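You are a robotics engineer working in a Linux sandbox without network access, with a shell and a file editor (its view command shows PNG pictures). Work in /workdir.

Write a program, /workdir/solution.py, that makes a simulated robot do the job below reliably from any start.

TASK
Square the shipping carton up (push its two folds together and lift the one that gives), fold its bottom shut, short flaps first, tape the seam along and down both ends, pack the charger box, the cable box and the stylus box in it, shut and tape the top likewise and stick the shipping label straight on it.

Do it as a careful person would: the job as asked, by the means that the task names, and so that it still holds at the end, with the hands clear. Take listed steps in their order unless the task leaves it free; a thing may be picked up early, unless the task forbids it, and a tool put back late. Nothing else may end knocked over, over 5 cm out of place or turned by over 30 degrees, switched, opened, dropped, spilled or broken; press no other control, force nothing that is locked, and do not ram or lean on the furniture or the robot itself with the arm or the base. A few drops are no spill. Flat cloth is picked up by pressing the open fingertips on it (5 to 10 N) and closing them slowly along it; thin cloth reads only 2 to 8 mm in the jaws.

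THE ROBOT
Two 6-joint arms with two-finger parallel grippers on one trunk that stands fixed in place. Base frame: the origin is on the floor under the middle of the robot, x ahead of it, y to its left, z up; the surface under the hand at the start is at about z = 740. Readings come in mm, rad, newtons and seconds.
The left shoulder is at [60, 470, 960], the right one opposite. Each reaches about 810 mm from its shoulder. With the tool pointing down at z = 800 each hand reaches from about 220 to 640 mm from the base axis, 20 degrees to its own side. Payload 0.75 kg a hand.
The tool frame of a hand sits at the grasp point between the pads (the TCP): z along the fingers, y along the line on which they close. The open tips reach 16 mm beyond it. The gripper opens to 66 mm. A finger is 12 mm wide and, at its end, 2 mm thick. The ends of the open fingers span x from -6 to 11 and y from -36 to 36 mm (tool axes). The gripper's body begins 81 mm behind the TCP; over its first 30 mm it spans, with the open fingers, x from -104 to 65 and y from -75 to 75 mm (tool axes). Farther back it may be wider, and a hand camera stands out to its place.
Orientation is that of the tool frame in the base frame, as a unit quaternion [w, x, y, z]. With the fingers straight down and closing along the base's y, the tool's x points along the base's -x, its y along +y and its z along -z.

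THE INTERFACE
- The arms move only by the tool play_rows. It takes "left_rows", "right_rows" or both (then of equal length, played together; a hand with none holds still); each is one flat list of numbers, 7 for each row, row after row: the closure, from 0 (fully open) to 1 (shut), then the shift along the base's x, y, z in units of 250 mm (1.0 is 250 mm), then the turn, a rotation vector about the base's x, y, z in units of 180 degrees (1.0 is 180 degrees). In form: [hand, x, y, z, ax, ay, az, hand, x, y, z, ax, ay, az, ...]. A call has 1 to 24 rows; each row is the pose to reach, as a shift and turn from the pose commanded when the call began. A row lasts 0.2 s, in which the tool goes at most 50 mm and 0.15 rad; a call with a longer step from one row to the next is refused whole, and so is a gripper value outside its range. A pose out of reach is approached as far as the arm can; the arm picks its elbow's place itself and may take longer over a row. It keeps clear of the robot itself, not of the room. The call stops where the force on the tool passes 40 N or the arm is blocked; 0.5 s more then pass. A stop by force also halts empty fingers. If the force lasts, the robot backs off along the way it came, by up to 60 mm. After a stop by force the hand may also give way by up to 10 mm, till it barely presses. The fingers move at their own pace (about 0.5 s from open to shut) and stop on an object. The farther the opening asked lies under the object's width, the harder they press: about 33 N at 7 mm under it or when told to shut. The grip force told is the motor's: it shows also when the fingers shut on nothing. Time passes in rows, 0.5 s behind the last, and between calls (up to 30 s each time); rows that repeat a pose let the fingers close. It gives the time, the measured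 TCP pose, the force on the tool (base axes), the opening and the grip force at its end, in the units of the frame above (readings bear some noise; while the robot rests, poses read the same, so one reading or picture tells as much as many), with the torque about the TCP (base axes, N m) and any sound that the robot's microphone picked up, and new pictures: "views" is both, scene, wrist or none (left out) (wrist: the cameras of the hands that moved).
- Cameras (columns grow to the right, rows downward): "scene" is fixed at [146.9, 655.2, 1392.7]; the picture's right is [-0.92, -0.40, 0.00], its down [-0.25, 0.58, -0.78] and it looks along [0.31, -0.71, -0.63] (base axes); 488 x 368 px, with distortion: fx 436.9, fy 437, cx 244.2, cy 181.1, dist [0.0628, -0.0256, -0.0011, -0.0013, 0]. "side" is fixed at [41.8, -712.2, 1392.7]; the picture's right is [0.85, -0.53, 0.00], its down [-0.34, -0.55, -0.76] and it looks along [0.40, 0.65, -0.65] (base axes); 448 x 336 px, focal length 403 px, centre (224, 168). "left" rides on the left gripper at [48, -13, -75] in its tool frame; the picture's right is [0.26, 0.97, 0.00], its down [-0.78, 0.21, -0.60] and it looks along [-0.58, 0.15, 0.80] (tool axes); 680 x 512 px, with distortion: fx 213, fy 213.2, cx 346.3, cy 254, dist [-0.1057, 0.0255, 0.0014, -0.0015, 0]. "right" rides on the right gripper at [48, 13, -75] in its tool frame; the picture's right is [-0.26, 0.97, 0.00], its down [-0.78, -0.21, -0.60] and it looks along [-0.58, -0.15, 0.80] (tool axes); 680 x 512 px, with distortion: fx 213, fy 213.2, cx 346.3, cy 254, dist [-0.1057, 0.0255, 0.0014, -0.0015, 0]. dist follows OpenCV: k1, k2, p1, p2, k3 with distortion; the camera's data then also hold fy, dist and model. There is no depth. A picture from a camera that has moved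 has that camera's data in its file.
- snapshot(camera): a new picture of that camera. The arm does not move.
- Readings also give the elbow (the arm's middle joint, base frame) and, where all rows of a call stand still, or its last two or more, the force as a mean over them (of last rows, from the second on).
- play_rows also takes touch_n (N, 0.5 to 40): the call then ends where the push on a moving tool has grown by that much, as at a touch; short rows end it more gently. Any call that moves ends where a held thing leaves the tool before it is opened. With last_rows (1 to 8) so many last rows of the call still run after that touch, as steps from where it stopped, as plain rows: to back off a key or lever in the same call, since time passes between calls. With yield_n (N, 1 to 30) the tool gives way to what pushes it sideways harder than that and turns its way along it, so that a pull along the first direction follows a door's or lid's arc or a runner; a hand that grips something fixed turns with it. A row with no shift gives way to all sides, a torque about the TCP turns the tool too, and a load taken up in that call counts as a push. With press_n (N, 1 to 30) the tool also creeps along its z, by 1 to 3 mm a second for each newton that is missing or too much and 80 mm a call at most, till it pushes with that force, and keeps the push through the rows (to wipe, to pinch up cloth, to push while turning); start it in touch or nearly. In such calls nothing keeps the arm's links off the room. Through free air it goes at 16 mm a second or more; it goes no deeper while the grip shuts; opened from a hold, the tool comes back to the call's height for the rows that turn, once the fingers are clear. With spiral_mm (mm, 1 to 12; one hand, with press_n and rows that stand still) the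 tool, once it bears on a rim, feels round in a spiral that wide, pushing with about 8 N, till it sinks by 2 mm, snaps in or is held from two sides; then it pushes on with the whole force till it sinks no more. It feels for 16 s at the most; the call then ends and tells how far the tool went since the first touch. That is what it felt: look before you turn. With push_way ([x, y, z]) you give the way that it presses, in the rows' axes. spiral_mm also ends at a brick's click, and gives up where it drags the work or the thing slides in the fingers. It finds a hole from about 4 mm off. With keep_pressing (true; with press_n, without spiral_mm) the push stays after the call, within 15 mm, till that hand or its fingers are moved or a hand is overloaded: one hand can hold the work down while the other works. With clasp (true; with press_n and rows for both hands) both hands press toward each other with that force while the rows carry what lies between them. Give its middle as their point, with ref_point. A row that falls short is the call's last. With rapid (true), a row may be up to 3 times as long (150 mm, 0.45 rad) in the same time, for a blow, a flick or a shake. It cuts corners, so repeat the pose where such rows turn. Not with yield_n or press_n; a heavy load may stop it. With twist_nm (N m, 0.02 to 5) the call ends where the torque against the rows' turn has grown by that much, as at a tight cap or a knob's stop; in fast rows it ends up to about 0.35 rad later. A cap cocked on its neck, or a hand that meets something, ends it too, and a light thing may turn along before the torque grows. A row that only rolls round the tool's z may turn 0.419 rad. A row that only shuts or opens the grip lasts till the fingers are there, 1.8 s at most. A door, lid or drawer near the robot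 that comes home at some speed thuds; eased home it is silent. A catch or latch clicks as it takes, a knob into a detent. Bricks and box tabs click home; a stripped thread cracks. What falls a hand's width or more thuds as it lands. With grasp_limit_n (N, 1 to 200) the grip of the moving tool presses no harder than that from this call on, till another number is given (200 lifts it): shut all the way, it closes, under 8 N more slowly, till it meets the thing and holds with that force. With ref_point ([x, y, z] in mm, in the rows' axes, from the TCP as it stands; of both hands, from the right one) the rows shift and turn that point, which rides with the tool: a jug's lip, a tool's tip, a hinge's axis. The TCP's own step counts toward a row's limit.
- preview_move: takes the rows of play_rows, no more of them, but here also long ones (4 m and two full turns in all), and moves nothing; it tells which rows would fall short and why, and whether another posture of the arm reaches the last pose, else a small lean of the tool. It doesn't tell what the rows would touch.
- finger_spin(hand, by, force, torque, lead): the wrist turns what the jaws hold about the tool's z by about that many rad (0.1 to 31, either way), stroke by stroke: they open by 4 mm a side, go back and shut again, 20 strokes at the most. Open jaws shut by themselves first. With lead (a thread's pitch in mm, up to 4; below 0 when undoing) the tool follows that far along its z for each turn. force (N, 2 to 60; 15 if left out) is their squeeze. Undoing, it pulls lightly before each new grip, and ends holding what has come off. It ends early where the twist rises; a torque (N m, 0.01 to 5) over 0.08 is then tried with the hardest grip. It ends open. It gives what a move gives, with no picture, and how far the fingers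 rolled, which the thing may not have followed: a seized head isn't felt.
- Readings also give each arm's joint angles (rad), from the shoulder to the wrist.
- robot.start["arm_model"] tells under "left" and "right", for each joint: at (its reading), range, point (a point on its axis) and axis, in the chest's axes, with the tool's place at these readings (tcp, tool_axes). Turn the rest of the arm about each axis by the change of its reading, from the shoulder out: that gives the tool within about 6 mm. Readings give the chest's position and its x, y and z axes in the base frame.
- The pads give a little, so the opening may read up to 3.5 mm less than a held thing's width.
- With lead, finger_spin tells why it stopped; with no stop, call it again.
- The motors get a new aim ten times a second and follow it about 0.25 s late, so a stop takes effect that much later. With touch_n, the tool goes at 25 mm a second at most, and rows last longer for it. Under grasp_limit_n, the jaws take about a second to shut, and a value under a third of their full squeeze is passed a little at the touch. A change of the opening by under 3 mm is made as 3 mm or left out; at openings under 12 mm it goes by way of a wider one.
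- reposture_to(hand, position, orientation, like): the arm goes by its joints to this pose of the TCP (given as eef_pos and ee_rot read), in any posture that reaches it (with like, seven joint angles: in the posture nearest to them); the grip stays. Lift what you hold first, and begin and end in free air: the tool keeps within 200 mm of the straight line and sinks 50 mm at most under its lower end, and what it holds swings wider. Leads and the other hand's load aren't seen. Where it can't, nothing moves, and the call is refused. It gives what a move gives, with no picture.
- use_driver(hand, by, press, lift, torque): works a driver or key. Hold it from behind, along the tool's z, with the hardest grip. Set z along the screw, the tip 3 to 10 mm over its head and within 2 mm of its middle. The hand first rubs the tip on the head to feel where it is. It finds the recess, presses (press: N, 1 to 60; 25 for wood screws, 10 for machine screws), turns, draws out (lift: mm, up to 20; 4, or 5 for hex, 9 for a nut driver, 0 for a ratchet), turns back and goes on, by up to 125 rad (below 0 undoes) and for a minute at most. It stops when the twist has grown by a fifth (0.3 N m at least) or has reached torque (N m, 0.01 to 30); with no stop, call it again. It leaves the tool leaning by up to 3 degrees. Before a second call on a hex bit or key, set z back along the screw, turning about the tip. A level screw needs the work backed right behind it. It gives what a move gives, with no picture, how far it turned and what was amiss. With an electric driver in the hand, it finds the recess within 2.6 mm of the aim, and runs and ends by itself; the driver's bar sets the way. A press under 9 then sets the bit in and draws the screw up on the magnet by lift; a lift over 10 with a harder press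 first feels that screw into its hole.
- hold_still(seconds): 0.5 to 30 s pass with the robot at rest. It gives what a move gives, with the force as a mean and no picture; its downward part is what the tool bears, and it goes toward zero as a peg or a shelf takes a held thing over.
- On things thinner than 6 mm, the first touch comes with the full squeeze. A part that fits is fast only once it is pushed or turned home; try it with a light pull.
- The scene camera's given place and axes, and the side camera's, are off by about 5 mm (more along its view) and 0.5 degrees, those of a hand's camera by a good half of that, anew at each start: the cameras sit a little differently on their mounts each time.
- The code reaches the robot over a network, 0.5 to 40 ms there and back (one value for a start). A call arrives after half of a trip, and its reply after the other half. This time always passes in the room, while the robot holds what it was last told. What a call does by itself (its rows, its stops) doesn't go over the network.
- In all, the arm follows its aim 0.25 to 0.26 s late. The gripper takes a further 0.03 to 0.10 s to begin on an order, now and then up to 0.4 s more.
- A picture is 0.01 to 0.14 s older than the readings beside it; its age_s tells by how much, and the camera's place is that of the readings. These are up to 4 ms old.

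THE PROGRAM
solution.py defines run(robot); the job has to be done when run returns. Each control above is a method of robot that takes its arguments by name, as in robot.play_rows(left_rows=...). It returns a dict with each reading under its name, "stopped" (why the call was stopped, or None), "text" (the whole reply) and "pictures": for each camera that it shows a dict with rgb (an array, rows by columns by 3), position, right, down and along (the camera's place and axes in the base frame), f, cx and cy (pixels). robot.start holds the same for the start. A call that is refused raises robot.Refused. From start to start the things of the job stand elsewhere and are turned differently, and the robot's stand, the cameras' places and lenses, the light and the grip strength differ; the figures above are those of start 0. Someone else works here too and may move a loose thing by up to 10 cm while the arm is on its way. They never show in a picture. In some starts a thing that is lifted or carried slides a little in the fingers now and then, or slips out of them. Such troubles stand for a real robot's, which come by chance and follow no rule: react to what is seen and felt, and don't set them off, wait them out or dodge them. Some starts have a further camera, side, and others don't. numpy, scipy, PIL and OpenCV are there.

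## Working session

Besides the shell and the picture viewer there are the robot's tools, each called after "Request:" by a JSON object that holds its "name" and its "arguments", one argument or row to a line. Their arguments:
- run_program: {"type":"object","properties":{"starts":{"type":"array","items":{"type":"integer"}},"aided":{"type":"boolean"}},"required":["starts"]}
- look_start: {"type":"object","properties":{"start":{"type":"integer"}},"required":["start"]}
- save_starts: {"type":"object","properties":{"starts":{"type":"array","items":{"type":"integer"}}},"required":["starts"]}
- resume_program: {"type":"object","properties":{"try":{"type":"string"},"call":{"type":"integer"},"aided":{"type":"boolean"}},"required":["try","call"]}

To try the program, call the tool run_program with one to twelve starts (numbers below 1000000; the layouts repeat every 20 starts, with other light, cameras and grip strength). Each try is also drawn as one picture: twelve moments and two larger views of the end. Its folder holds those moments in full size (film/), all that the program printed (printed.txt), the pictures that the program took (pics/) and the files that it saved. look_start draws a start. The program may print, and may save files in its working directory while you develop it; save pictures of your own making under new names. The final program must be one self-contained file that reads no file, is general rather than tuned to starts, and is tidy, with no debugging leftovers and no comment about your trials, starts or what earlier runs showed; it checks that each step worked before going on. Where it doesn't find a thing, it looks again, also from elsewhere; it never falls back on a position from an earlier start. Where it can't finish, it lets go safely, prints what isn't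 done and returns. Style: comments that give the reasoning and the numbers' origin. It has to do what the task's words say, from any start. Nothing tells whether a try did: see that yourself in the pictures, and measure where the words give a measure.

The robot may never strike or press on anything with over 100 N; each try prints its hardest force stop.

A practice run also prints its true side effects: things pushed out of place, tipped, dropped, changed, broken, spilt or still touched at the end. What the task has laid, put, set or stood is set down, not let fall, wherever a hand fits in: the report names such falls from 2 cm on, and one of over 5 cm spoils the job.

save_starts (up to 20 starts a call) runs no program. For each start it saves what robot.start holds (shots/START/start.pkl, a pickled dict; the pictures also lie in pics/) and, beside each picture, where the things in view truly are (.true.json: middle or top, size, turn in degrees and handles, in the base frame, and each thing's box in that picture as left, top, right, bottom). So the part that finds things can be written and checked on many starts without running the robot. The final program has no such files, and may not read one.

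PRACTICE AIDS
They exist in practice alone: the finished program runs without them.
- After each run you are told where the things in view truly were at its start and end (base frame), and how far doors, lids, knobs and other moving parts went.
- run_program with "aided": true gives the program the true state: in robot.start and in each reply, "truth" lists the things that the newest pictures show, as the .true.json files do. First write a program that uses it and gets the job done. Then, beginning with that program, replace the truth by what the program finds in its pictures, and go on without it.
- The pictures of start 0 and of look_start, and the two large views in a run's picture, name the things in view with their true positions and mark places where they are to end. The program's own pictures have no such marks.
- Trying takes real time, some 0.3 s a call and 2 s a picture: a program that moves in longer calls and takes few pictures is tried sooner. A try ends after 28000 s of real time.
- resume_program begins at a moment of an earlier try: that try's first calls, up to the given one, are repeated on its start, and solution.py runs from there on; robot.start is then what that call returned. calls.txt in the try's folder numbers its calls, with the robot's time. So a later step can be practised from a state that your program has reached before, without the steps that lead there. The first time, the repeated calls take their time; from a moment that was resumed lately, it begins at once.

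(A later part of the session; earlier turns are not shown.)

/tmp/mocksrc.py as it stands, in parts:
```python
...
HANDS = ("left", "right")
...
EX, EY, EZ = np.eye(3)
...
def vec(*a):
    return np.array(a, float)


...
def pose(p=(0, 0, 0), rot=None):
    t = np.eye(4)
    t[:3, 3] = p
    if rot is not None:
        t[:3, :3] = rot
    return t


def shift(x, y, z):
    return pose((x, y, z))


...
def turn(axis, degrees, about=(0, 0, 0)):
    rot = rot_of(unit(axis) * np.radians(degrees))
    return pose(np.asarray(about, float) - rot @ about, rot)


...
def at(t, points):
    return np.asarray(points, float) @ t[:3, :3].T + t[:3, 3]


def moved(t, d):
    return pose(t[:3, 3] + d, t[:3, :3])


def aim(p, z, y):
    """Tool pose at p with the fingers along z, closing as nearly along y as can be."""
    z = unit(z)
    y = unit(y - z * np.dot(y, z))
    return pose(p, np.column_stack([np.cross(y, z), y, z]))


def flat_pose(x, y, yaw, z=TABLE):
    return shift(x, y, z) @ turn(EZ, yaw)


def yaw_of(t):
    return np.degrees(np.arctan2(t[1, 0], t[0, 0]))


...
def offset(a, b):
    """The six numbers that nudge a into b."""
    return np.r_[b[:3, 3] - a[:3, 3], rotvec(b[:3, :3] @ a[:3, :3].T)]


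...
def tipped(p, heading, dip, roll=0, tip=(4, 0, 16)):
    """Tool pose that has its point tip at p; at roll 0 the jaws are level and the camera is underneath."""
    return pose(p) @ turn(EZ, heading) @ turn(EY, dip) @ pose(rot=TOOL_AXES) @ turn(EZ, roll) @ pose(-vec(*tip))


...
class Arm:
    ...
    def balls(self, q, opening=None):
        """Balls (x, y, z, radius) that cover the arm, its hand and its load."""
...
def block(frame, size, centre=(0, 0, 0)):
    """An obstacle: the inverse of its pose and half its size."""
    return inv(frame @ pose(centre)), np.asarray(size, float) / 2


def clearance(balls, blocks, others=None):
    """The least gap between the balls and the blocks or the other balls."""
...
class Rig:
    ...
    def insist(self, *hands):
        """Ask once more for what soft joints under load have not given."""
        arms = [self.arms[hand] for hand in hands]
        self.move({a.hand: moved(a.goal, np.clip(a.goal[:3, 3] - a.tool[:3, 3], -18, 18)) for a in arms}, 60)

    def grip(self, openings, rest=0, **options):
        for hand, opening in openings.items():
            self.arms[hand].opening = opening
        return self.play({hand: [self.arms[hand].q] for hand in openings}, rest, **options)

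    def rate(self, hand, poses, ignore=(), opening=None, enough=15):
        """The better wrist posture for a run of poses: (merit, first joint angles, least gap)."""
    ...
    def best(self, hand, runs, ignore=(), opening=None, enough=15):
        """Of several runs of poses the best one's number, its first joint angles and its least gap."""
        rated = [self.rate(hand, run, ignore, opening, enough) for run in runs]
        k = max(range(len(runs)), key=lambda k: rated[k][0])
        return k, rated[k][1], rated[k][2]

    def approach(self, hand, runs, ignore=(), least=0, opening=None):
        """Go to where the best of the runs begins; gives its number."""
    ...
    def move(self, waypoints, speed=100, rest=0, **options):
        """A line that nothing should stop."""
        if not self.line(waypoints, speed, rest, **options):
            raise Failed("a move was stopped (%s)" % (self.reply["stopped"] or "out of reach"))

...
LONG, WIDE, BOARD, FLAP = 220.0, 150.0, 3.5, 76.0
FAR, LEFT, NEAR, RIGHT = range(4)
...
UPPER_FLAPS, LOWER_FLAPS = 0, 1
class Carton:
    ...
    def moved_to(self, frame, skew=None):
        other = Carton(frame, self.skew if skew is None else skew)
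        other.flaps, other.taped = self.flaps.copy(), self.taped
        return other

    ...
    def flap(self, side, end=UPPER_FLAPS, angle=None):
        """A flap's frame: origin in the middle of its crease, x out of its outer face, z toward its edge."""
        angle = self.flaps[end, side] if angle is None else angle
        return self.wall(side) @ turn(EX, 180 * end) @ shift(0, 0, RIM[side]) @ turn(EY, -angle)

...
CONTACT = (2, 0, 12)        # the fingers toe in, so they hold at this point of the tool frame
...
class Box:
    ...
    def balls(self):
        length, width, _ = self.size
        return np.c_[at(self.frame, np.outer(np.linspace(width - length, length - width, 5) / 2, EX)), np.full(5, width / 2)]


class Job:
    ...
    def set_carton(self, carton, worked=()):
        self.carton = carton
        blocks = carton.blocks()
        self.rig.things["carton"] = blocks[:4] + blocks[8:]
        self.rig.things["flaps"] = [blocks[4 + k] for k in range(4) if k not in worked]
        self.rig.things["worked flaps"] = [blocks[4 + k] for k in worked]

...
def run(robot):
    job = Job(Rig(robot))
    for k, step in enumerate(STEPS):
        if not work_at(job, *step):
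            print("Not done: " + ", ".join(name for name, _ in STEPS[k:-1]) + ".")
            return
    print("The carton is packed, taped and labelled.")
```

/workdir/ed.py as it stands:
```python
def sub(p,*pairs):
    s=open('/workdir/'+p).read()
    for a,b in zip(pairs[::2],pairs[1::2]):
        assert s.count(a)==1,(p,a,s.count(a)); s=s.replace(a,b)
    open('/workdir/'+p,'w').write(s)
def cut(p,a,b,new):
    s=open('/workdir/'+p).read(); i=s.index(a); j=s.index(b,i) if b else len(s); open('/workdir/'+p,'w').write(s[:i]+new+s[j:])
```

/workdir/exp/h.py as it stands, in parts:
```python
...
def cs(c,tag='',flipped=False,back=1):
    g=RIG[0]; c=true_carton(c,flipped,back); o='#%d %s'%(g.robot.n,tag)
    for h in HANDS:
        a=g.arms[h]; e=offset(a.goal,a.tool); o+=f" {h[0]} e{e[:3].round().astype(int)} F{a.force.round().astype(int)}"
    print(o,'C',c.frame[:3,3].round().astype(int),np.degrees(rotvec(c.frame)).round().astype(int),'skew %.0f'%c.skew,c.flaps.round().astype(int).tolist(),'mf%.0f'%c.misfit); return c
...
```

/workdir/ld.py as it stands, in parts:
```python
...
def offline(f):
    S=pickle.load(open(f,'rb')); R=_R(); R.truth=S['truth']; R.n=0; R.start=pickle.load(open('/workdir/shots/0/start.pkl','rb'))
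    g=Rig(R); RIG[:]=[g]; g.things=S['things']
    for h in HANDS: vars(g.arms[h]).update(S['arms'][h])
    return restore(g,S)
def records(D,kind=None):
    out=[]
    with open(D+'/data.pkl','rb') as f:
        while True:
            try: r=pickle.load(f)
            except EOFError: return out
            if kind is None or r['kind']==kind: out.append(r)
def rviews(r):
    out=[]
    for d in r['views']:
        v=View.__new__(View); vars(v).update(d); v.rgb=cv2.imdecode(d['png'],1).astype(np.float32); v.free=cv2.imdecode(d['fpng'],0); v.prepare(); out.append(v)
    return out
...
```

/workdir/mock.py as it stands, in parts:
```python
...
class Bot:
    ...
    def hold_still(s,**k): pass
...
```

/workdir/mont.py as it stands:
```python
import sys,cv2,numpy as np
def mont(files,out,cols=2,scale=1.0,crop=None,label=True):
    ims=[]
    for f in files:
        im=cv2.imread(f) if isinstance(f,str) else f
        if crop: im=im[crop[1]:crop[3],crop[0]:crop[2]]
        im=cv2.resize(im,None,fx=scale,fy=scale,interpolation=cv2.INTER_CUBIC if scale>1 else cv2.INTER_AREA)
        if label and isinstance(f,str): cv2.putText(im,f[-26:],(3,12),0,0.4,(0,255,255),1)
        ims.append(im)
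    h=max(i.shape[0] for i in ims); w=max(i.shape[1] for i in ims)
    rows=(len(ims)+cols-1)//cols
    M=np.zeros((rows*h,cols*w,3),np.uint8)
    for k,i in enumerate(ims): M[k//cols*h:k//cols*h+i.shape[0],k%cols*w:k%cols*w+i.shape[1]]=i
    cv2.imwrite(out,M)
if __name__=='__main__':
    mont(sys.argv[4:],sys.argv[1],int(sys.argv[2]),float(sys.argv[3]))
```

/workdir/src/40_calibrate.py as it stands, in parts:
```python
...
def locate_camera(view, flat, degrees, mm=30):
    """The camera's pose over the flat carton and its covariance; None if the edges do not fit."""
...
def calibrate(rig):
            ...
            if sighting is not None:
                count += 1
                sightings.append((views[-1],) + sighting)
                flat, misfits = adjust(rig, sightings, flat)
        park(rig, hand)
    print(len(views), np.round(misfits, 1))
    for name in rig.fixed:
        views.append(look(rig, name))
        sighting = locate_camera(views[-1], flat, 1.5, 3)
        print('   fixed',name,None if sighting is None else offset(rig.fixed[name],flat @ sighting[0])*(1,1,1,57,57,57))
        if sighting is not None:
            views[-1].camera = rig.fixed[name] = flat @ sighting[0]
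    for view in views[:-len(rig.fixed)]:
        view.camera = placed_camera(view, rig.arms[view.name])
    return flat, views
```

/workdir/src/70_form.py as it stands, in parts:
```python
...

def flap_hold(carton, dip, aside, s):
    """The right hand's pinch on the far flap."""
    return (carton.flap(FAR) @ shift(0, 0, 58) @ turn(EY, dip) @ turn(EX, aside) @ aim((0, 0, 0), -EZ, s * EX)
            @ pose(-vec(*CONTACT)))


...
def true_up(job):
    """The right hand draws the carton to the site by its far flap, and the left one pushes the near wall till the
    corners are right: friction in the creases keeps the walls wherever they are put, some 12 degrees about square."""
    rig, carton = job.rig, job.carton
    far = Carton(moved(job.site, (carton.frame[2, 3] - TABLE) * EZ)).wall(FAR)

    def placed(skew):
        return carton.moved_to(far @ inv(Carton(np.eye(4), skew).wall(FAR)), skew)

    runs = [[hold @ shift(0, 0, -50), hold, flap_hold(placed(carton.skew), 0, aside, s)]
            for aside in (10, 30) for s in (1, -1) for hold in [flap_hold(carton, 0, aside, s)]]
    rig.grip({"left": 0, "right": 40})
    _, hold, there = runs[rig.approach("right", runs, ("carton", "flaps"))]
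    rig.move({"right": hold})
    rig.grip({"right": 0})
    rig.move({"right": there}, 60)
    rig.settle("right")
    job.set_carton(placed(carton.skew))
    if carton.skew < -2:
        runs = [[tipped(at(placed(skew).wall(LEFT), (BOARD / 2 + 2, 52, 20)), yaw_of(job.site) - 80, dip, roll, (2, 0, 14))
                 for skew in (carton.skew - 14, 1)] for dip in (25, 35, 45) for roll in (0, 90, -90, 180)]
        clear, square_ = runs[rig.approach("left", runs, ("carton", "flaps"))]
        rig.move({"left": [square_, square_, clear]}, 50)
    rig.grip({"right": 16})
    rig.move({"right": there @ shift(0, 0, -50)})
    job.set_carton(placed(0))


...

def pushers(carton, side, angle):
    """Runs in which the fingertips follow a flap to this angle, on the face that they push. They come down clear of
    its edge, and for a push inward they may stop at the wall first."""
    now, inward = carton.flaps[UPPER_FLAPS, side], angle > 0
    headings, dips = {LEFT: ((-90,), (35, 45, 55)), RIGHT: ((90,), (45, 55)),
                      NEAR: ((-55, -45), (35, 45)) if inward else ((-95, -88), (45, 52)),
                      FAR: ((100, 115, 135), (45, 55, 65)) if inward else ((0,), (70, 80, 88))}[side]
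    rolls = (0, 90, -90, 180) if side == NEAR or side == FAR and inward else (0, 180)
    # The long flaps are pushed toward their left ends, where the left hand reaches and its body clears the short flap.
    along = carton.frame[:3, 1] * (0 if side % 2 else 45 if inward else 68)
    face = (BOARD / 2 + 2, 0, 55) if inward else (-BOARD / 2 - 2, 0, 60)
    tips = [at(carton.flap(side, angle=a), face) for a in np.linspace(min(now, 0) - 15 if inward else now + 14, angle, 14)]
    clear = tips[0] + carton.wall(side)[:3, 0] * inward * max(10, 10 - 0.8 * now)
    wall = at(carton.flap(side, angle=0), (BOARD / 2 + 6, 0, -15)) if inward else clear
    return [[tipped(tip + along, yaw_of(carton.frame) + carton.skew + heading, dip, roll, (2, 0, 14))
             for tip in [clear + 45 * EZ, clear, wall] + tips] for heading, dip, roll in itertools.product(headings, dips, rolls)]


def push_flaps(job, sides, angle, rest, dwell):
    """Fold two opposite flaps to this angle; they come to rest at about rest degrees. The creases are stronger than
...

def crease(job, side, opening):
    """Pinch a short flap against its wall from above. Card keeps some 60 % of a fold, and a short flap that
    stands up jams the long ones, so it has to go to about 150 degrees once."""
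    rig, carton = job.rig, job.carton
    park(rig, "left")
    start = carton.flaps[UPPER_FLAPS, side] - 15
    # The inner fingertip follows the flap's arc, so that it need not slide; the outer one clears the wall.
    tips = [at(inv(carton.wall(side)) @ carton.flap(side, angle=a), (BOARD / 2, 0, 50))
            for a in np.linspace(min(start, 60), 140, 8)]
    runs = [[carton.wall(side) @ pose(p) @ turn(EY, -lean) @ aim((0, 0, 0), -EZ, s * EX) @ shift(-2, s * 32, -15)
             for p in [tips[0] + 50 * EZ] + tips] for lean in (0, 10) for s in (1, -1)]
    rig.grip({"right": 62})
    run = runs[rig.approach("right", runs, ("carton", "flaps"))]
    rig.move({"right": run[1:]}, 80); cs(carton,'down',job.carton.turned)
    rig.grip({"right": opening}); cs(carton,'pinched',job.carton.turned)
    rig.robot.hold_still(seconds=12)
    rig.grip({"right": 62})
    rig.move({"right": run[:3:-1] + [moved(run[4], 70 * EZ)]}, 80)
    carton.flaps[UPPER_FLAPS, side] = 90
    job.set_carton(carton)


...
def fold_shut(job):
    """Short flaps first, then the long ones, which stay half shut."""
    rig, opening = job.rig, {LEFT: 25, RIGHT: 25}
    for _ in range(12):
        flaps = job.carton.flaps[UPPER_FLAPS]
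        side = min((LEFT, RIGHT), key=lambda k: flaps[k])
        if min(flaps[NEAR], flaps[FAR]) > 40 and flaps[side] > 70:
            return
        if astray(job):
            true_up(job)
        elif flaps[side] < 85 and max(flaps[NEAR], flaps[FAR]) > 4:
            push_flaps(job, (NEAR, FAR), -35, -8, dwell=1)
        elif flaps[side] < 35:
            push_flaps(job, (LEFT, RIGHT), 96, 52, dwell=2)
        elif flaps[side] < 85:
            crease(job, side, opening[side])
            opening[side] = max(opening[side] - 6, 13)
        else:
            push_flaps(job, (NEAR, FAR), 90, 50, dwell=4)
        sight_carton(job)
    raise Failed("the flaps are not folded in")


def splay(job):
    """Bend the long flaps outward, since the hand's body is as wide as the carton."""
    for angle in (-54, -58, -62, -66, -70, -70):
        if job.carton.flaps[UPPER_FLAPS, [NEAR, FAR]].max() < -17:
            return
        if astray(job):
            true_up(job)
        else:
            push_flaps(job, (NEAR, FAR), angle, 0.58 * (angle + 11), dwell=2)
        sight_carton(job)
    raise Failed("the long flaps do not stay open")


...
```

```bash
cd /workdir && cat > /tmp/fc.py <<'E'
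import sys; sys.path.insert(0,'/workdir')
from ld import *
for s in range(1,9):
    D='/workdir/runs/087_start%d'%s; r=records(D,'survey')[0]; V=rviews(r); flat=r['job']['flat']; seen=set()
    for v in V:
        if v.name in HANDS or v.name in seen: continue
        seen.add(v.name); v.camera=v.told; o=[]
        for mm in (1.5,3,6):
            g=locate_camera(v,flat,1.5,mm); o.append(None if g is None else (offset(v.told,flat@g[0])*(1,1,1,57,57,57)).round(1))
        print(s,v.name,*o)
    # hand views
    n=0;ok=0
    for v in V[:16]:
        if v.name in HANDS:
            g=locate_camera(v,flat,3); n+=1; ok+=g is not None
    print('  hands',ok,n)
E
python3 /tmp/fc.py
```

```text
Traceback (most recent call last):
  File "/tmp/fc.py", line 4, in <module>
    D='/workdir/runs/087_start%d'%s; r=records(D,'survey')[0]; V=rviews(r); flat=r['job']['flat']; seen=set()
                                                                                 ~~~~~~~~^^^^^^^^
KeyError: 'flat'
```

```bash
cd /workdir && grep -n "Stray edges" src/40_calibrate.py && sed -i "s/flat=r\['job'\]\['flat'\]/flat=pickle.load(open(sorted(glob.glob(D+'\/state_*.pkl'),key=lambda f:int(f.split('_')[-1][:-4]))[0],'rb'))['job']['flat']/" /tmp/fc.py && python3 /tmp/fc.py
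```

```text
65:            # Stray edges count less than by their square; a shift of the camera by mm counts as one pixel.
1 scene [-0.1 -0.3 -0.3 -0.1  0.3 -0.2] [-0.9 -0.7  0.  -0.1  0.3 -0.2] [-10.3   0.9   8.5  -0.6  -0.   -0.3]
1 side [-0.2  1.3  0.4  0.2  1.  -0.9] [-0.2  3.9  1.2  0.2  1.  -0.9] [ 1.5  7.4  3.6  0.2  1.  -1.1]
  hands 13 16
2 scene [ 2.6 10.5 -4.6 -0.4 -0.1  0.3] [ 3.6 16.9 -7.2 -0.5 -0.   0.2] [ 3.7 18.  -8.  -0.6 -0.   0.2]
2 side [ 0.7 -0.4  0.2  0.3 -1.1 -0.4] [ 2.6 -1.1  0.3  0.3 -0.9 -0.5] [ 7.8 -1.9 -0.   0.3 -0.6 -0.6]
  hands 15 15
3 scene [ 0.8  3.4 -0.9 -0.1  0.2 -0.6] [ 1.5  7.  -2.7 -0.2  0.2 -0.6] [ 1.   8.9 -6.3 -0.1  0.2 -0.7]
3 side [-1.2  1.7  0.   0.   0.2 -0.4] [-2.2  2.8 -0.6 -0.   0.1 -0.4] [-2.9  3.5 -1.9 -0.1  0.1 -0.4]
  hands 15 15
4 scene [ 1.7  7.6 -2.1 -0.3 -0.3  0.4] [ 2.5 10.3 -2.7 -0.4 -0.2  0.4] [ 3.1 11.1 -2.8 -0.4 -0.2  0.4]
4 side [ 0.4 -0.5 -0.5  0.1 -0.1  0.3] [ 1.2 -0.9 -1.3  0.1 -0.1  0.3] [ 2.8 -0.5 -2.6  0.  -0.1  0.2]
  hands 15 16
5 scene [ 2.7 -3.3 -2.1 -0.1 -0.1 -1. ] [ 5.4 -5.6 -4.8 -0.1 -0.  -1. ] [ 7.6 -5.2 -8.3 -0.2  0.  -1. ]
5 side [-0.9 -0.4  0.5 -0.5  0.8 -0.6] [-2.8 -0.6  0.4 -0.5  0.7 -0.7] [-6.2 -0.7 -0.7 -0.4  0.4 -0.7]
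  hands 15 15
6 scene [ 1.   1.1 -1.1  0.  -0.2  0.8] [ 3.2  3.1 -3.4  0.  -0.1  0.7] [ 7.1  5.1 -7.4  0.1  0.   0.6]
6 side [-0.4  1.2 -0.5  0.2  0.1  0.3] [-1.7  2.5 -2.   0.1  0.1  0.4] [-5.7  4.2 -5.7 -0.1 -0.   0.5]
  hands 15 15
7 scene [ 2.6  5.  -7.4 -0.2 -0.7  0. ] [  5.9   7.8 -11.1  -0.3  -0.6   0.1] [  9.9   8.9 -11.3  -0.3  -0.4   0.1]
7 side [-0.4 -1.7 -1.6  0.1 -0.2  0.5] [-0.1 -2.3 -3.2  0.1 -0.2  0.4] [ 1.1 -1.8 -5.6  0.  -0.1  0.4]
  hands 15 15
8 scene [ 0.6  0.5  0.7  0.3 -0.2 -0.7] [ 1.2  0.6  0.9  0.3 -0.2 -0.7] [ 2.1  0.5  0.9  0.4 -0.1 -0.7]
8 side [ 0.5  0.6 -1.2 -0.3 -0.1 -0.4] [ 1.1  1.3 -2.8 -0.3 -0.1 -0.4] [ 1.2  1.4 -4.3 -0.3 -0.1 -0.4]
  hands 13 16
```

```bash
cd /workdir && sed -i 's/locate_camera(views\[-1\], flat, 1.5, 3)/locate_camera(views[-1], flat, 1.5, 2)/' src/40_calibrate.py && ./oo runs/087_start1 | sed -n '/== 2/,$p' | head -30; ./oo runs/087_start2 | sed -n '/== 3/,/== 4/p'; cat tr.py
```

```text
== 2 standing it up
#236 sight_carton [ 386. -212.  866.] y10 err [-4  5  0  0  0  0] skew -5 (-3) [0 1 0 1] ([-1  0  0  0])
   cpu 6 t 467 saved at 236
== 3 folding the bottom shut
#261 sight_carton [ 387. -207.  866.] y11 err [-6  8  0  0  0  0] skew -4 (0) [ 0  4  0 -3] ([0 0 0 0])
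#290 sight_carton [ 386. -212.  866.] y11 err [-4  4  0  0  0  0] skew -2 (-1) [0 1 0 0] ([0 0 0 0])
#297 pushed l e[ 0 -1  2] F[-6  9  3] r e[ 0 -2 -1] F[-4 -2  3] C [ 382 -185  866] [ 0  0 62] skew -39 [[-1, 0, 0, 2], [0, 0, 0, 0]] mf3
#302 pushed l e[ 0 -4 14] F[ 6 -7  9] r e[-2  0 -1] F[1 0 4] C [ 389 -242  866] [ 0  0 73] skew -34 [[-1, 0, 0, 1], [-1, 0, 2, 1]] mf3
#317 sight_carton [ 388. -103.  866.] y44 err [ 11 -11   0   0   0  -1] skew -3 (-12) [  1 -12   1  12] ([-1 -1  0  1])
Trouble with folding the bottom shut: the right hand has no room.
#318  l[ 302   63 1175] e[0 2 1] F[  6 -10   5] w0 r[ 376 -499 1174] e[ 0 -1  0] F[-9  6 -9] w40 C [ 313 -135  866] y-45 t90 wall 78,78 b:-1,1,0,-1 t:0,1?,0?,0
#335 sight_carton [382. -96. 866.] y44 err [ 5 -4  0  0  0 -1] skew -3 (-12) [ 1 -7  5 11] ([-1 -1  0  1])
Trouble with folding the bottom shut: the right hand has no room.
#336  l[ 376  183 1181] e[-2  1  6] F[ 0 -1 -5] w0 r[ 379 -390 1175] e[ 1 -1  0] F[-6  1 -5] w40 C [ 313 -135  866] y-45 t90 wall 78,78 b:-1,1,0,-1 t:0?,1?,0?,0?
#353 sight_carton [370. -92. 866.] y42 err [-7  0  0  0  0 -2] skew -6 (-12) [-2 -1  3  2] ([-1 -1  0  1])
Trouble with folding the bottom shut: the right hand has no room.
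#354  l[ 372  191 1180] e[0 2 5] F[ 0 -1 -6] w0 r[ 375 -382 1175] e[ 2 -1  1] F[-2  3 -2] w40 C [ 313 -135  866] y-45 t90 wall 78,78 b:-1,1,0,-1 t:0?,1?,0?,0?
#371 sight_carton [372. -88. 866.] y44 err [-5  4  0  0  0  0] skew -11 (-12) [-1  0  3  2] ([-1 -1  0  1])
Trouble with folding the bottom shut: the right hand has no room.
#372  l[ 360  195 1179] e[0 1 4] F[ 1 -1 -5] w0 r[ 361 -379 1173] e[ 1 -1 -1] F[-7  2 -4] w40 C [ 313 -135  866] y-45 t90 wall 78,78 b:-1,1,0,-1 t:0?,1?,0?,0?
   cpu 41 t 674 GAVE UP at folding the bottom shut
== 3 folding the bottom shut
#196 sight_carton [ 386. -212.  866.] y11 err [ 4 -1  0  0  0  0] skew 0 (1) [3 0 0 3] ([1 0 0 0])
#204 pushed l e[ 2 -1  3] F[-6 11  2] r e[-1  1  4] F[3 0 7] C [ 382 -211  867] [ 0  0 11] skew -0 [[1, 0, 0, 100], [0, 0, 1, 0]] mf1
#209 pushed l e[ 8 -2 21] F[  9 -12  14] r e[-2  0 -1] F[ 0 -2  4] C [ 376 -211  866] [ 0  0 14] skew -3 [[0, 91, 0, 56], [1, 0, 0, 0]] mf1
#218 sight_carton [ 380. -211.  866.] y14 err [ 4 -1  0  0  0  0] skew -3 (-3) [ 3 52  0 57] ([ 1 50  0 56])
#222 down l e[1 1 0] F[ 7 -4  3] r e[0 0 3] F[ -8 -10   3] C [ 376 -210  866] [ 0  0 13] skew -3 [[1, 140, 0, 56], [1, 0, 1, 0]] mf1
  #223 STOP stopped in row 1 (right hand): the held thing left the tool; the commanded pose is now the measured one
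#223 pinched l e[0 1 0] F[1 0 2] r e[-1  0  0] F[-4 -5 -2] C [ 374 -202  866] [ 0  0 13] skew -3 [[0, 151, 0, 56], [1, 0, 1, 0]] mf1
#232 sight_carton [ 378. -201.  866.] y13 err [4 0 0 0 0 0] skew -3 (-3) [  3 102   0  56] ([  0 104   0  56])
#239 down l e[ 0  1 -1] F[ 6 -3  2] r e[0 1 3] F[2 3 8] C [ 375 -203  869] [ 1  0 13] skew -3 [[0, 92, 0, 137], [1, 0, 1, 0]] mf1
  #240 STOP stopped in row 1 (right hand): the held thing left the tool; the commanded pose is now the measured one
#240 pinched l e[0 0 0] F[3 0 2] r e[0 0 0] F[2 0 2] C [ 377 -211  866] [ 0  0 13] skew -3 [[0, 92, 0, 152], [1, 0, 1, 0]] mf1
#249 sight_carton [ 381. -211.  866.] y13 err [ 4 -1  0  0  0  0] skew -3 (-3) [ 2 90  0 93] ([ 0 92  0 94])
#258 pushed l e[-10  -4   2] F[-4  1  4] r e[4 2 8] F[11  3  4] C [ 362 -222  866] [0 0 8] skew -3 [[90, 92, 1, 92], [5, 0, 1, 0]] mf1
#263 pushed l e[ 2 -3 20] F[ 3 -7 11] r e[2 1 0] F[ 1 -1  3] C [ 372 -222  866] [0 0 6] skew -3 [[51, 92, 90, 92], [3, 0, 1, 0]] mf1
#272 sight_carton [ 373. -223.  866.] y6 err [ 4 -1  0  0  0  0] skew -3 (-3) [52 90 50 91] ([51 92 51 92])
   cpu 5 t 581 saved at 272
== 4 taping the bottom
import sys
from ld import *
# tr.py RUN a b : per-call trace
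D=sys.argv[1] if not sys.argv[1].isdigit() else glob.glob('runs/%03d_*'%int(sys.argv[1]))[0]
a,b=int(sys.argv[2]),int(sys.argv[3]); L=load(D)
for n in range(a,min(b,len(L))+1):
    g=replay(D,n) if n==a else g
    d=L[n-1]
    for t in d.get('truth') or []: g.robot.truth[t['name']]=dict(t,n=n)
    g.robot.n=n
    if 'left_eef_pos' in d: g.take(d)
    T=g.robot.truth; o='#%d %s'%(n,d['call'][:4])
    for h in HANDS:
        A=g.arms[h]; o+=' %s%s F%s w%.0f'%(h[0],at(A.tool,(2,0,14)).round().astype(int),A.force.round().astype(int),A.width)
    c=T.get('shipping carton'); P='shipping carton '
    w=lambda n_: '%d'%T[P+n_]['now']+('' if T[P+n_]['n']==n else '?') if P+n_ in T else '-'
    if c: o+=f" C{np.array(c['centre']).astype(int)} y{c['yaw']:.0f} t{c['tilt']}{'' if c['n']==n else '?'} W{w('left wall')}"+''.join(' '+e[0]+':'+','.join(w(s+' '+e+' flap') for s in('left','right','front','back')) for e in('bottom','top'))
    print(o,d.get('heard') or '',(d.get('stopped') or '')[:40])
```

```bash
cd /workdir && python3 - <<'E'
from ed import *
cut('src/70_form.py','def pushers(carton, side, angle):','def crease(job, side, opening):','''def push_short_flaps(job):
    """The open tube shears away between slippery fingertips. So each hand pushes with the end of a pad, which grips,
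    while its other finger passes over the flap; and both push at once, since a crease is stronger than the table's friction."""
    rig, carton, runs = job.rig, job.carton, {}
    rig.grip({"left": 32, "right": 32})
    job.set_carton(carton, (LEFT, RIGHT))
    for hand, side, dips in (("left", LEFT, (45, 50, 55)), ("right", RIGHT, (60, 70))):
        first = min(carton.flaps[UPPER_FLAPS, side], 0) - 13
        tips = [at(carton.flap(side, angle=a), (BOARD / 2, 0, 58)) for a in np.linspace(first, 98, 14)]
        options = [[tipped(tip, yaw_of(carton.wall(side)) + 180, dip, 90 * s, (2, -16 * s, 16)) for tip in [tips[0] + 45 * EZ] + tips]
                   for dip in dips for s in (1, -1)]
        runs[hand] = options[rig.approach(hand, options, ("carton", "flaps", "worked flaps"), -8)]
    for part in (slice(1,4),slice(4,6),slice(6,8),slice(8,11),slice(11,15)):
        rig.move({hand: run[part] for hand, run in runs.items()}, 60); cs(carton,'pad',job.carton.turned)
    rig.insist(*HANDS); cs(carton,'pushed',job.carton.turned)
    rig.robot.hold_still(seconds=2)
    rig.move({hand: run[:5:-1] + [moved(run[5], 70 * EZ)] for hand, run in runs.items()})
    carton.flaps[UPPER_FLAPS, [LEFT, RIGHT]] = 52
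    job.set_carton(carton)


def pushers(carton, side, angle):
    """Runs in which the fingertips follow a long flap to this angle, on the face that they push. They come down clear of
    its edge, and for a push inward they may stop at the wall first."""
    now, inward = carton.flaps[UPPER_FLAPS, side], angle > 0
    headings, dips = {NEAR: ((-55, -45), (35, 45)) if inward else ((-95, -88), (45, 52)),
                      FAR: ((100, 115, 135), (45, 55, 65)) if inward else ((0,), (70, 80, 88))}[side]
    rolls = (0, 90, -90, 180) if side == NEAR or inward else (0, 180)
    # They push toward the left end, where the left hand reaches and its body clears the short flap.
    face = vec(BOARD / 2 + 2, 45, 55) if inward else vec(-BOARD / 2 - 2, 68, 60)
    face[1] *= 1 if side == FAR else -1
    tips = [at(carton.flap(side, angle=a), face) for a in np.linspace(min(now, 0) - 15 if inward else now + 14, angle, 14)]
    clear = tips[0] + carton.wall(side)[:3, 0] * inward * max(10, 10 - 0.8 * now)
    wall = at(carton.flap(side, angle=0), (BOARD / 2 + 6, face[1], -15)) if inward else clear
    return [[tipped(tip, yaw_of(carton.frame) + carton.skew + heading, dip, roll, (2, 0, 14))
             for tip in [clear + 45 * EZ, clear, wall] + tips] for heading, dip, roll in itertools.product(headings, dips, rolls)]


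def push_long_flaps(job, angle, rest, dwell):
    """Fold the long flaps to this angle; they come to rest at about rest degrees. Outward they go at once, and inward
    one by one, while the other hand braces the opposite wall."""
    rig, carton, runs = job.rig, job.carton, {}
    rig.grip({"left": 0, "right": 46 * (angle < 0)})
    job.set_carton(carton, (NEAR, FAR))
    for hand, side in zip(HANDS, (NEAR, FAR)):
        options = pushers(carton, side, angle)
        runs[hand] = options[rig.approach(hand, options, ("carton", "worked flaps") + ("flaps", "arm") * (angle > 0), -8)]
    for hands in (("right",), ("left",)) if angle > 0 else (HANDS,):
        rig.move({hand: [run[1], run[3 if hand in hands else 2]] for hand, run in runs.items()}, 70)
        rig.move({hand: runs[hand][4:] for hand in hands}, 70)
        if angle > 0:
            rig.insist(*hands)
        cs(carton,'pushed',job.carton.turned)
        rig.robot.hold_still(seconds=dwell)
        rig.move({hand: runs[hand][:2:-1] for hand in hands}, 100)
    rig.move({hand: run[1::-1] for hand, run in runs.items()})
    carton.flaps[UPPER_FLAPS, [NEAR, FAR]] = rest
    job.set_carton(carton)


''')
sub('src/70_form.py','push_flaps(job, (NEAR, FAR), -35, -8, dwell=1)','push_long_flaps(job, -35, -8, dwell=1)',
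'push_flaps(job, (LEFT, RIGHT), 96, 52, dwell=2)','push_short_flaps(job)',
'push_flaps(job, (NEAR, FAR), 90, 50, dwell=4)','push_long_flaps(job, 90, 50, dwell=4)',
'push_flaps(job, (NEAR, FAR), angle, 0.58 * (angle + 11), dwell=2)','push_long_flaps(job, angle, 0.58 * (angle + 11), dwell=2)',
'''def flap_hold(carton, dip, aside, s):
    """The right hand's pinch on the far flap."""
    return (carton.flap(FAR) @ shift(0, 0, 58)''','''def flap_hold(carton, dip, aside, s, along=0):
    """The right hand's pinch on the far flap."""
    return (carton.flap(FAR) @ shift(0, along, 58)''',
'''    runs = [[hold @ shift(0, 0, -50), hold, flap_hold(placed(carton.skew), 0, aside, s)]
            for aside in (10, 30) for s in (1, -1) for hold in [flap_hold(carton, 0, aside, s)]]
    rig.grip({"left": 0, "right": 40})
''','''    # The flap's middle is the best hold; that of a carton far off may lie out of reach.
    for along in (0, -45, -90):
        runs = [[hold @ shift(0, 0, -50), hold, flap_hold(placed(carton.skew), 0, aside, s, along)]
                for aside in (10, 30, 45) for s in (1, -1) for hold in [flap_hold(carton, 0, aside, s, along)]]
        if rig.best("right", runs, ("carton", "flaps"))[2] > 0:
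            break
    rig.grip({"left": 0, "right": 40})
''')
E
cat > /tmp/t1.py <<'E'
import sys; sys.path.insert(0,'/workdir')
from ld import *
job=offline('runs/087_start1/state_236.pkl'); rig=job.rig
for x,y,yaw in ((388,-103,44),(388,-103,10),(450,-150,-25),(330,-280,45),(330,-300,-30),(480,-212,10),(385,-212,70),(385,-212,-50)):
    c=job.carton.moved_to(flat_pose(x,y,yaw,866),-10); job.set_carton(c); o=[]
    for along in (0,-45,-90):
        runs=[[h@shift(0,0,-50),h,flap_hold(c.moved_to(moved(job.site,126*EZ)),0,a,s,along)] for a in (10,30,45) for s in(1,-1) for h in [flap_hold(c,0,a,s,along)]]
        o.append(rig.best('right',runs,('carton','flaps'))[::2])
    print(x,y,yaw,o)
# hands' clearance in the pad push
c=job.carton.moved_to(moved(job.site,126*EZ),0); c.flaps[:]=0
for z in (126,52):
  c.frame[2,3]=740+z; job.set_carton(c,(LEFT,RIGHT))
  for dl,dr in ((45,60),(55,70),(50,70),(55,60)):
   for s in (1,-1):
    B=[];o=''
    for hand,side,dip in (('left',LEFT,dl),('right',RIGHT,dr)):
        T=tipped(at(c.flap(side,angle=98),(BOARD/2,0,58)),yaw_of(c.wall(side))+180,dip,90*s,(2,-16*s,16)); A=rig.arms[hand]; A.opening=32
        m,q,g=rig.rate(hand,[T],('carton','worked flaps','arm')); o+=' %s %.0f %.0f'%(hand,m,g)
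        if q is not None: B.append(A.balls(q))
    print(z,dl,dr,s,o,clearance(B[0],[block(pose(),(1,1,1))],B[1]).round() if len(B)==2 else None)
E
python3 /tmp/t1.py; cat mk20
```

```text
388 -103 44 [(0, -inf), (0, -inf), (0, -inf)]
388 -103 10 [(5, np.float64(85.90012245332966)), (5, np.float64(81.68316545135283)), (5, np.float64(77.51611921976138))]
450 -150 -25 [(5, np.float64(88.3656610160763)), (3, np.float64(101.10511439047015)), (3, np.float64(97.09510517238233))]
330 -280 45 [(4, np.float64(90.35701404756584)), (4, np.float64(73.37009865986818)), (2, np.float64(74.89356105939109))]
330 -300 -30 [(1, np.float64(114.43971783242941)), (1, np.float64(110.51632766176473)), (1, np.float64(106.6499046053157))]
480 -212 10 [(5, np.float64(27.885352041474363)), (5, np.float64(23.383836946017254)), (4, np.float64(16.37427639895806))]
385 -212 70 [(1, np.float64(114.43971783242941)), (0, -inf), (0, -inf)]
385 -212 -50 [(1, np.float64(114.4397178324293)), (1, np.float64(110.51632766176473)), (1, np.float64(106.64990460531584))]
126 45 60 1  left 4 0 right 9 3 53.0
126 45 60 -1  left 5 0 right 5 3 53.0
126 55 70 1  left -inf -inf right 16 10 None
126 55 70 -1  left -inf -inf right 10 8 None
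126 50 70 1  left -inf -inf right 16 10 None
126 50 70 -1  left -inf -inf right 10 8 None
126 55 60 1  left -inf -inf right 9 3 None
126 55 60 -1  left -inf -inf right 5 3 None
52 45 60 1  left 5 0 right 9 3 53.0
52 45 60 -1  left 7 0 right 7 3 53.0
52 55 70 1  left -inf -inf right 16 10 None
52 55 70 -1  left -inf -inf right 10 8 None
52 50 70 1  left -1 -2 right 16 10 47.0
52 50 70 -1  left 0 -2 right 10 8 47.0
52 55 60 1  left -inf -inf right 9 3 None
52 55 60 -1  left -inf -inf right 7 3 None
#!/bin/bash
cd /workdir; export OMP_NUM_THREADS=1 OPENBLAS_NUM_THREADS=1
python3 mock.py 0 1 2 3 4 5 6 7 8 9 > /tmp/m1.txt 2>&1 & sleep 1; python3 mock.py 10 11 12 13 14 15 16 17 18 19 > /tmp/m2.txt 2>&1; wait; cat /tmp/m1.txt /tmp/m2.txt | cut -c1-250
```

```bash
cd /workdir && python3 - <<'E'
from ed import *
sub('src/70_form.py','''def flap_hold(carton, dip, aside, s, along=0):
    """The right hand's pinch on the far flap."""
    return (carton.flap(FAR) @ shift(0, along, 58) @ turn(EY, dip) @ turn(EX, aside) @ aim((0, 0, 0), -EZ, s * EX)
            @ pose(-vec(*CONTACT)))''','''def flap_hold(carton, dip, aside, s, side=FAR):
    """The right hand's pinch on a long flap."""
    return (carton.flap(side) @ shift(0, 0, 58) @ turn(EZ, 90 * side) @ turn(EY, dip) @ turn(EX, aside)
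            @ aim((0, 0, 0), -EZ, s * EX) @ pose(-vec(*CONTACT)))''',
'''    # The flap's middle is the best hold; that of a carton far off may lie out of reach.
    for along in (0, -45, -90):
        runs = [[hold @ shift(0, 0, -50), hold, flap_hold(placed(carton.skew), 0, aside, s, along)]
                for aside in (10, 30, 45) for s in (1, -1) for hold in [flap_hold(carton, 0, aside, s, along)]]
''','''    # A carton whose far flap is out of reach is first fetched by its near one.
    for side in (FAR, NEAR):
        runs = [[hold @ shift(0, 0, -50), hold, flap_hold(placed(carton.skew), 0, aside, s, side)]
                for aside in (10, 30, 45) for s in (1, -1) for hold in [flap_hold(carton, 0, aside, s, side)]]
''','    if carton.skew < -2:\n','    if carton.skew < -2 and side == FAR:\n','(45, 50, 55)), ("right", RIGHT','(40, 45)), ("right", RIGHT')
E
sed -i 's/for along in (0,-45,-90)/for along in (0,2)/; /^# hands/,$d' /tmp/t1.py; python3 /tmp/t1.py | sed 's/np.float64//g'; ./mk20 | tail -22; ./go 4
```

```text
388 -103 44 [(0, -inf), (4, (114.27425917819659))]
388 -103 10 [(5, (85.90012245332966)), (3, (110.51606016181543))]
450 -150 -25 [(5, (88.3656610160763)), (3, (93.08068612098913))]
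330 -280 45 [(4, (90.35701404756584)), (4, (100.26924544454306))]
330 -300 -30 [(1, (114.43971783242941)), (1, (100.2178915220009))]
480 -212 10 [(5, (27.885352041474363)), (4, (114.27425917819664))]
385 -212 70 [(1, (114.43971783242941)), (2, (130.644001055874))]
385 -212 -50 [(1, (114.4397178324293)), (1, (105.57655756304013))]
0 19s ok ["standing it up 8 right ['stand_up:1675', 'robot']", "taping the top 0 right ['tape:2114', 'tack:2102', 'roll:2019']"]
1 18s ok ["standing it up 8 right ['stand_up:1675', 'robot']", "packing 7 right ['pack:1497', 'carry:1421', 'robot']", "taping the top 0 right ['tape:2114', 'tack:2102', 'roll:2019']"]
2 29s ok ["standing it up 8 right ['stand_up:1675', 'robot']", "taping the top 0 right ['tape:2114', 'tack:2102', 'roll:2019']"]
3 21s ok []
4 27s ok ["standing it up 8 right ['stand_up:1675', 'robot']", "taping the top 0 right ['tape:2114', 'tack:2102', 'roll:2019']"]
5 17s ok ["taping the top 0 right ['tape:2114', 'tack:2102', 'roll:2019']"]
6 27s ok []
7 28s ok ["standing it up 8 right ['stand_up:1675', 'robot']", "taping the top 0 right ['tape:2114', 'tack:2102', 'roll:2019']"]
8 26s ok ["standing it up 8 right ['stand_up:1675', 'robot']", "packing -2 left ['pack:1497', 'put_aside:1463', 'carry:1421', 'robot']", "taping the top 0 right ['tape:2114', 'tack:2102', 'roll:2019']"]
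9 31s ok ["standing it up 8 right ['stand_up:1675', 'robot']", "packing 7 right ['pack:1497', 'carry:1421', 'robot']", "taping the top 0 right ['tape:2114', 'tack:2102', 'roll:2019']", "labelling 3 left ['robot']"]
10 23s ok ["taping the top 0 right ['tape:2114', 'tack:2102', 'roll:2019']"]
11 23s ok ["standing it up 8 right ['stand_up:1675', 'robot']", "taping the top 0 right ['tape:2114', 'tack:2102', 'roll:2019']"]
12 33s ok ["standing it up 8 right ['stand_up:1675', 'robot']", "taping the top 0 right ['tape:2114', 'tack:2102', 'roll:2019']"]
13 26s ok ["standing it up 8 right ['stand_up:1675', 'robot']", "taping the top 0 right ['tape:2114', 'tack:2102', 'roll:2019']"]
14 18s ok ["taping the top 0 right ['tape:2114', 'tack:2102', 'roll:2019']"]
15 26s ok ["squaring the carton 1 left ['clear_away:1472', 'put_aside:1463', 'carry:1421', 'robot']", "standing it up 8 right ['stand_up:1675', 'robot']", "packing 7 right ['pack:1497', 'carry:1421', 'robot']", "taping the top 0 right ['tape:2114', '
16 28s ok []
17 25s ok ["standing it up 6 right ['stand_up:1674', 'robot']"]
18 22s ok []
19 23s ok ["standing it up 8 right ['stand_up:1675', 'robot']", "packing 7 right ['pack:1497', 'carry:1421', 'robot']", "taping the top 0 right ['tape:2114', 'tack:2102', 'roll:2019']"]
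```

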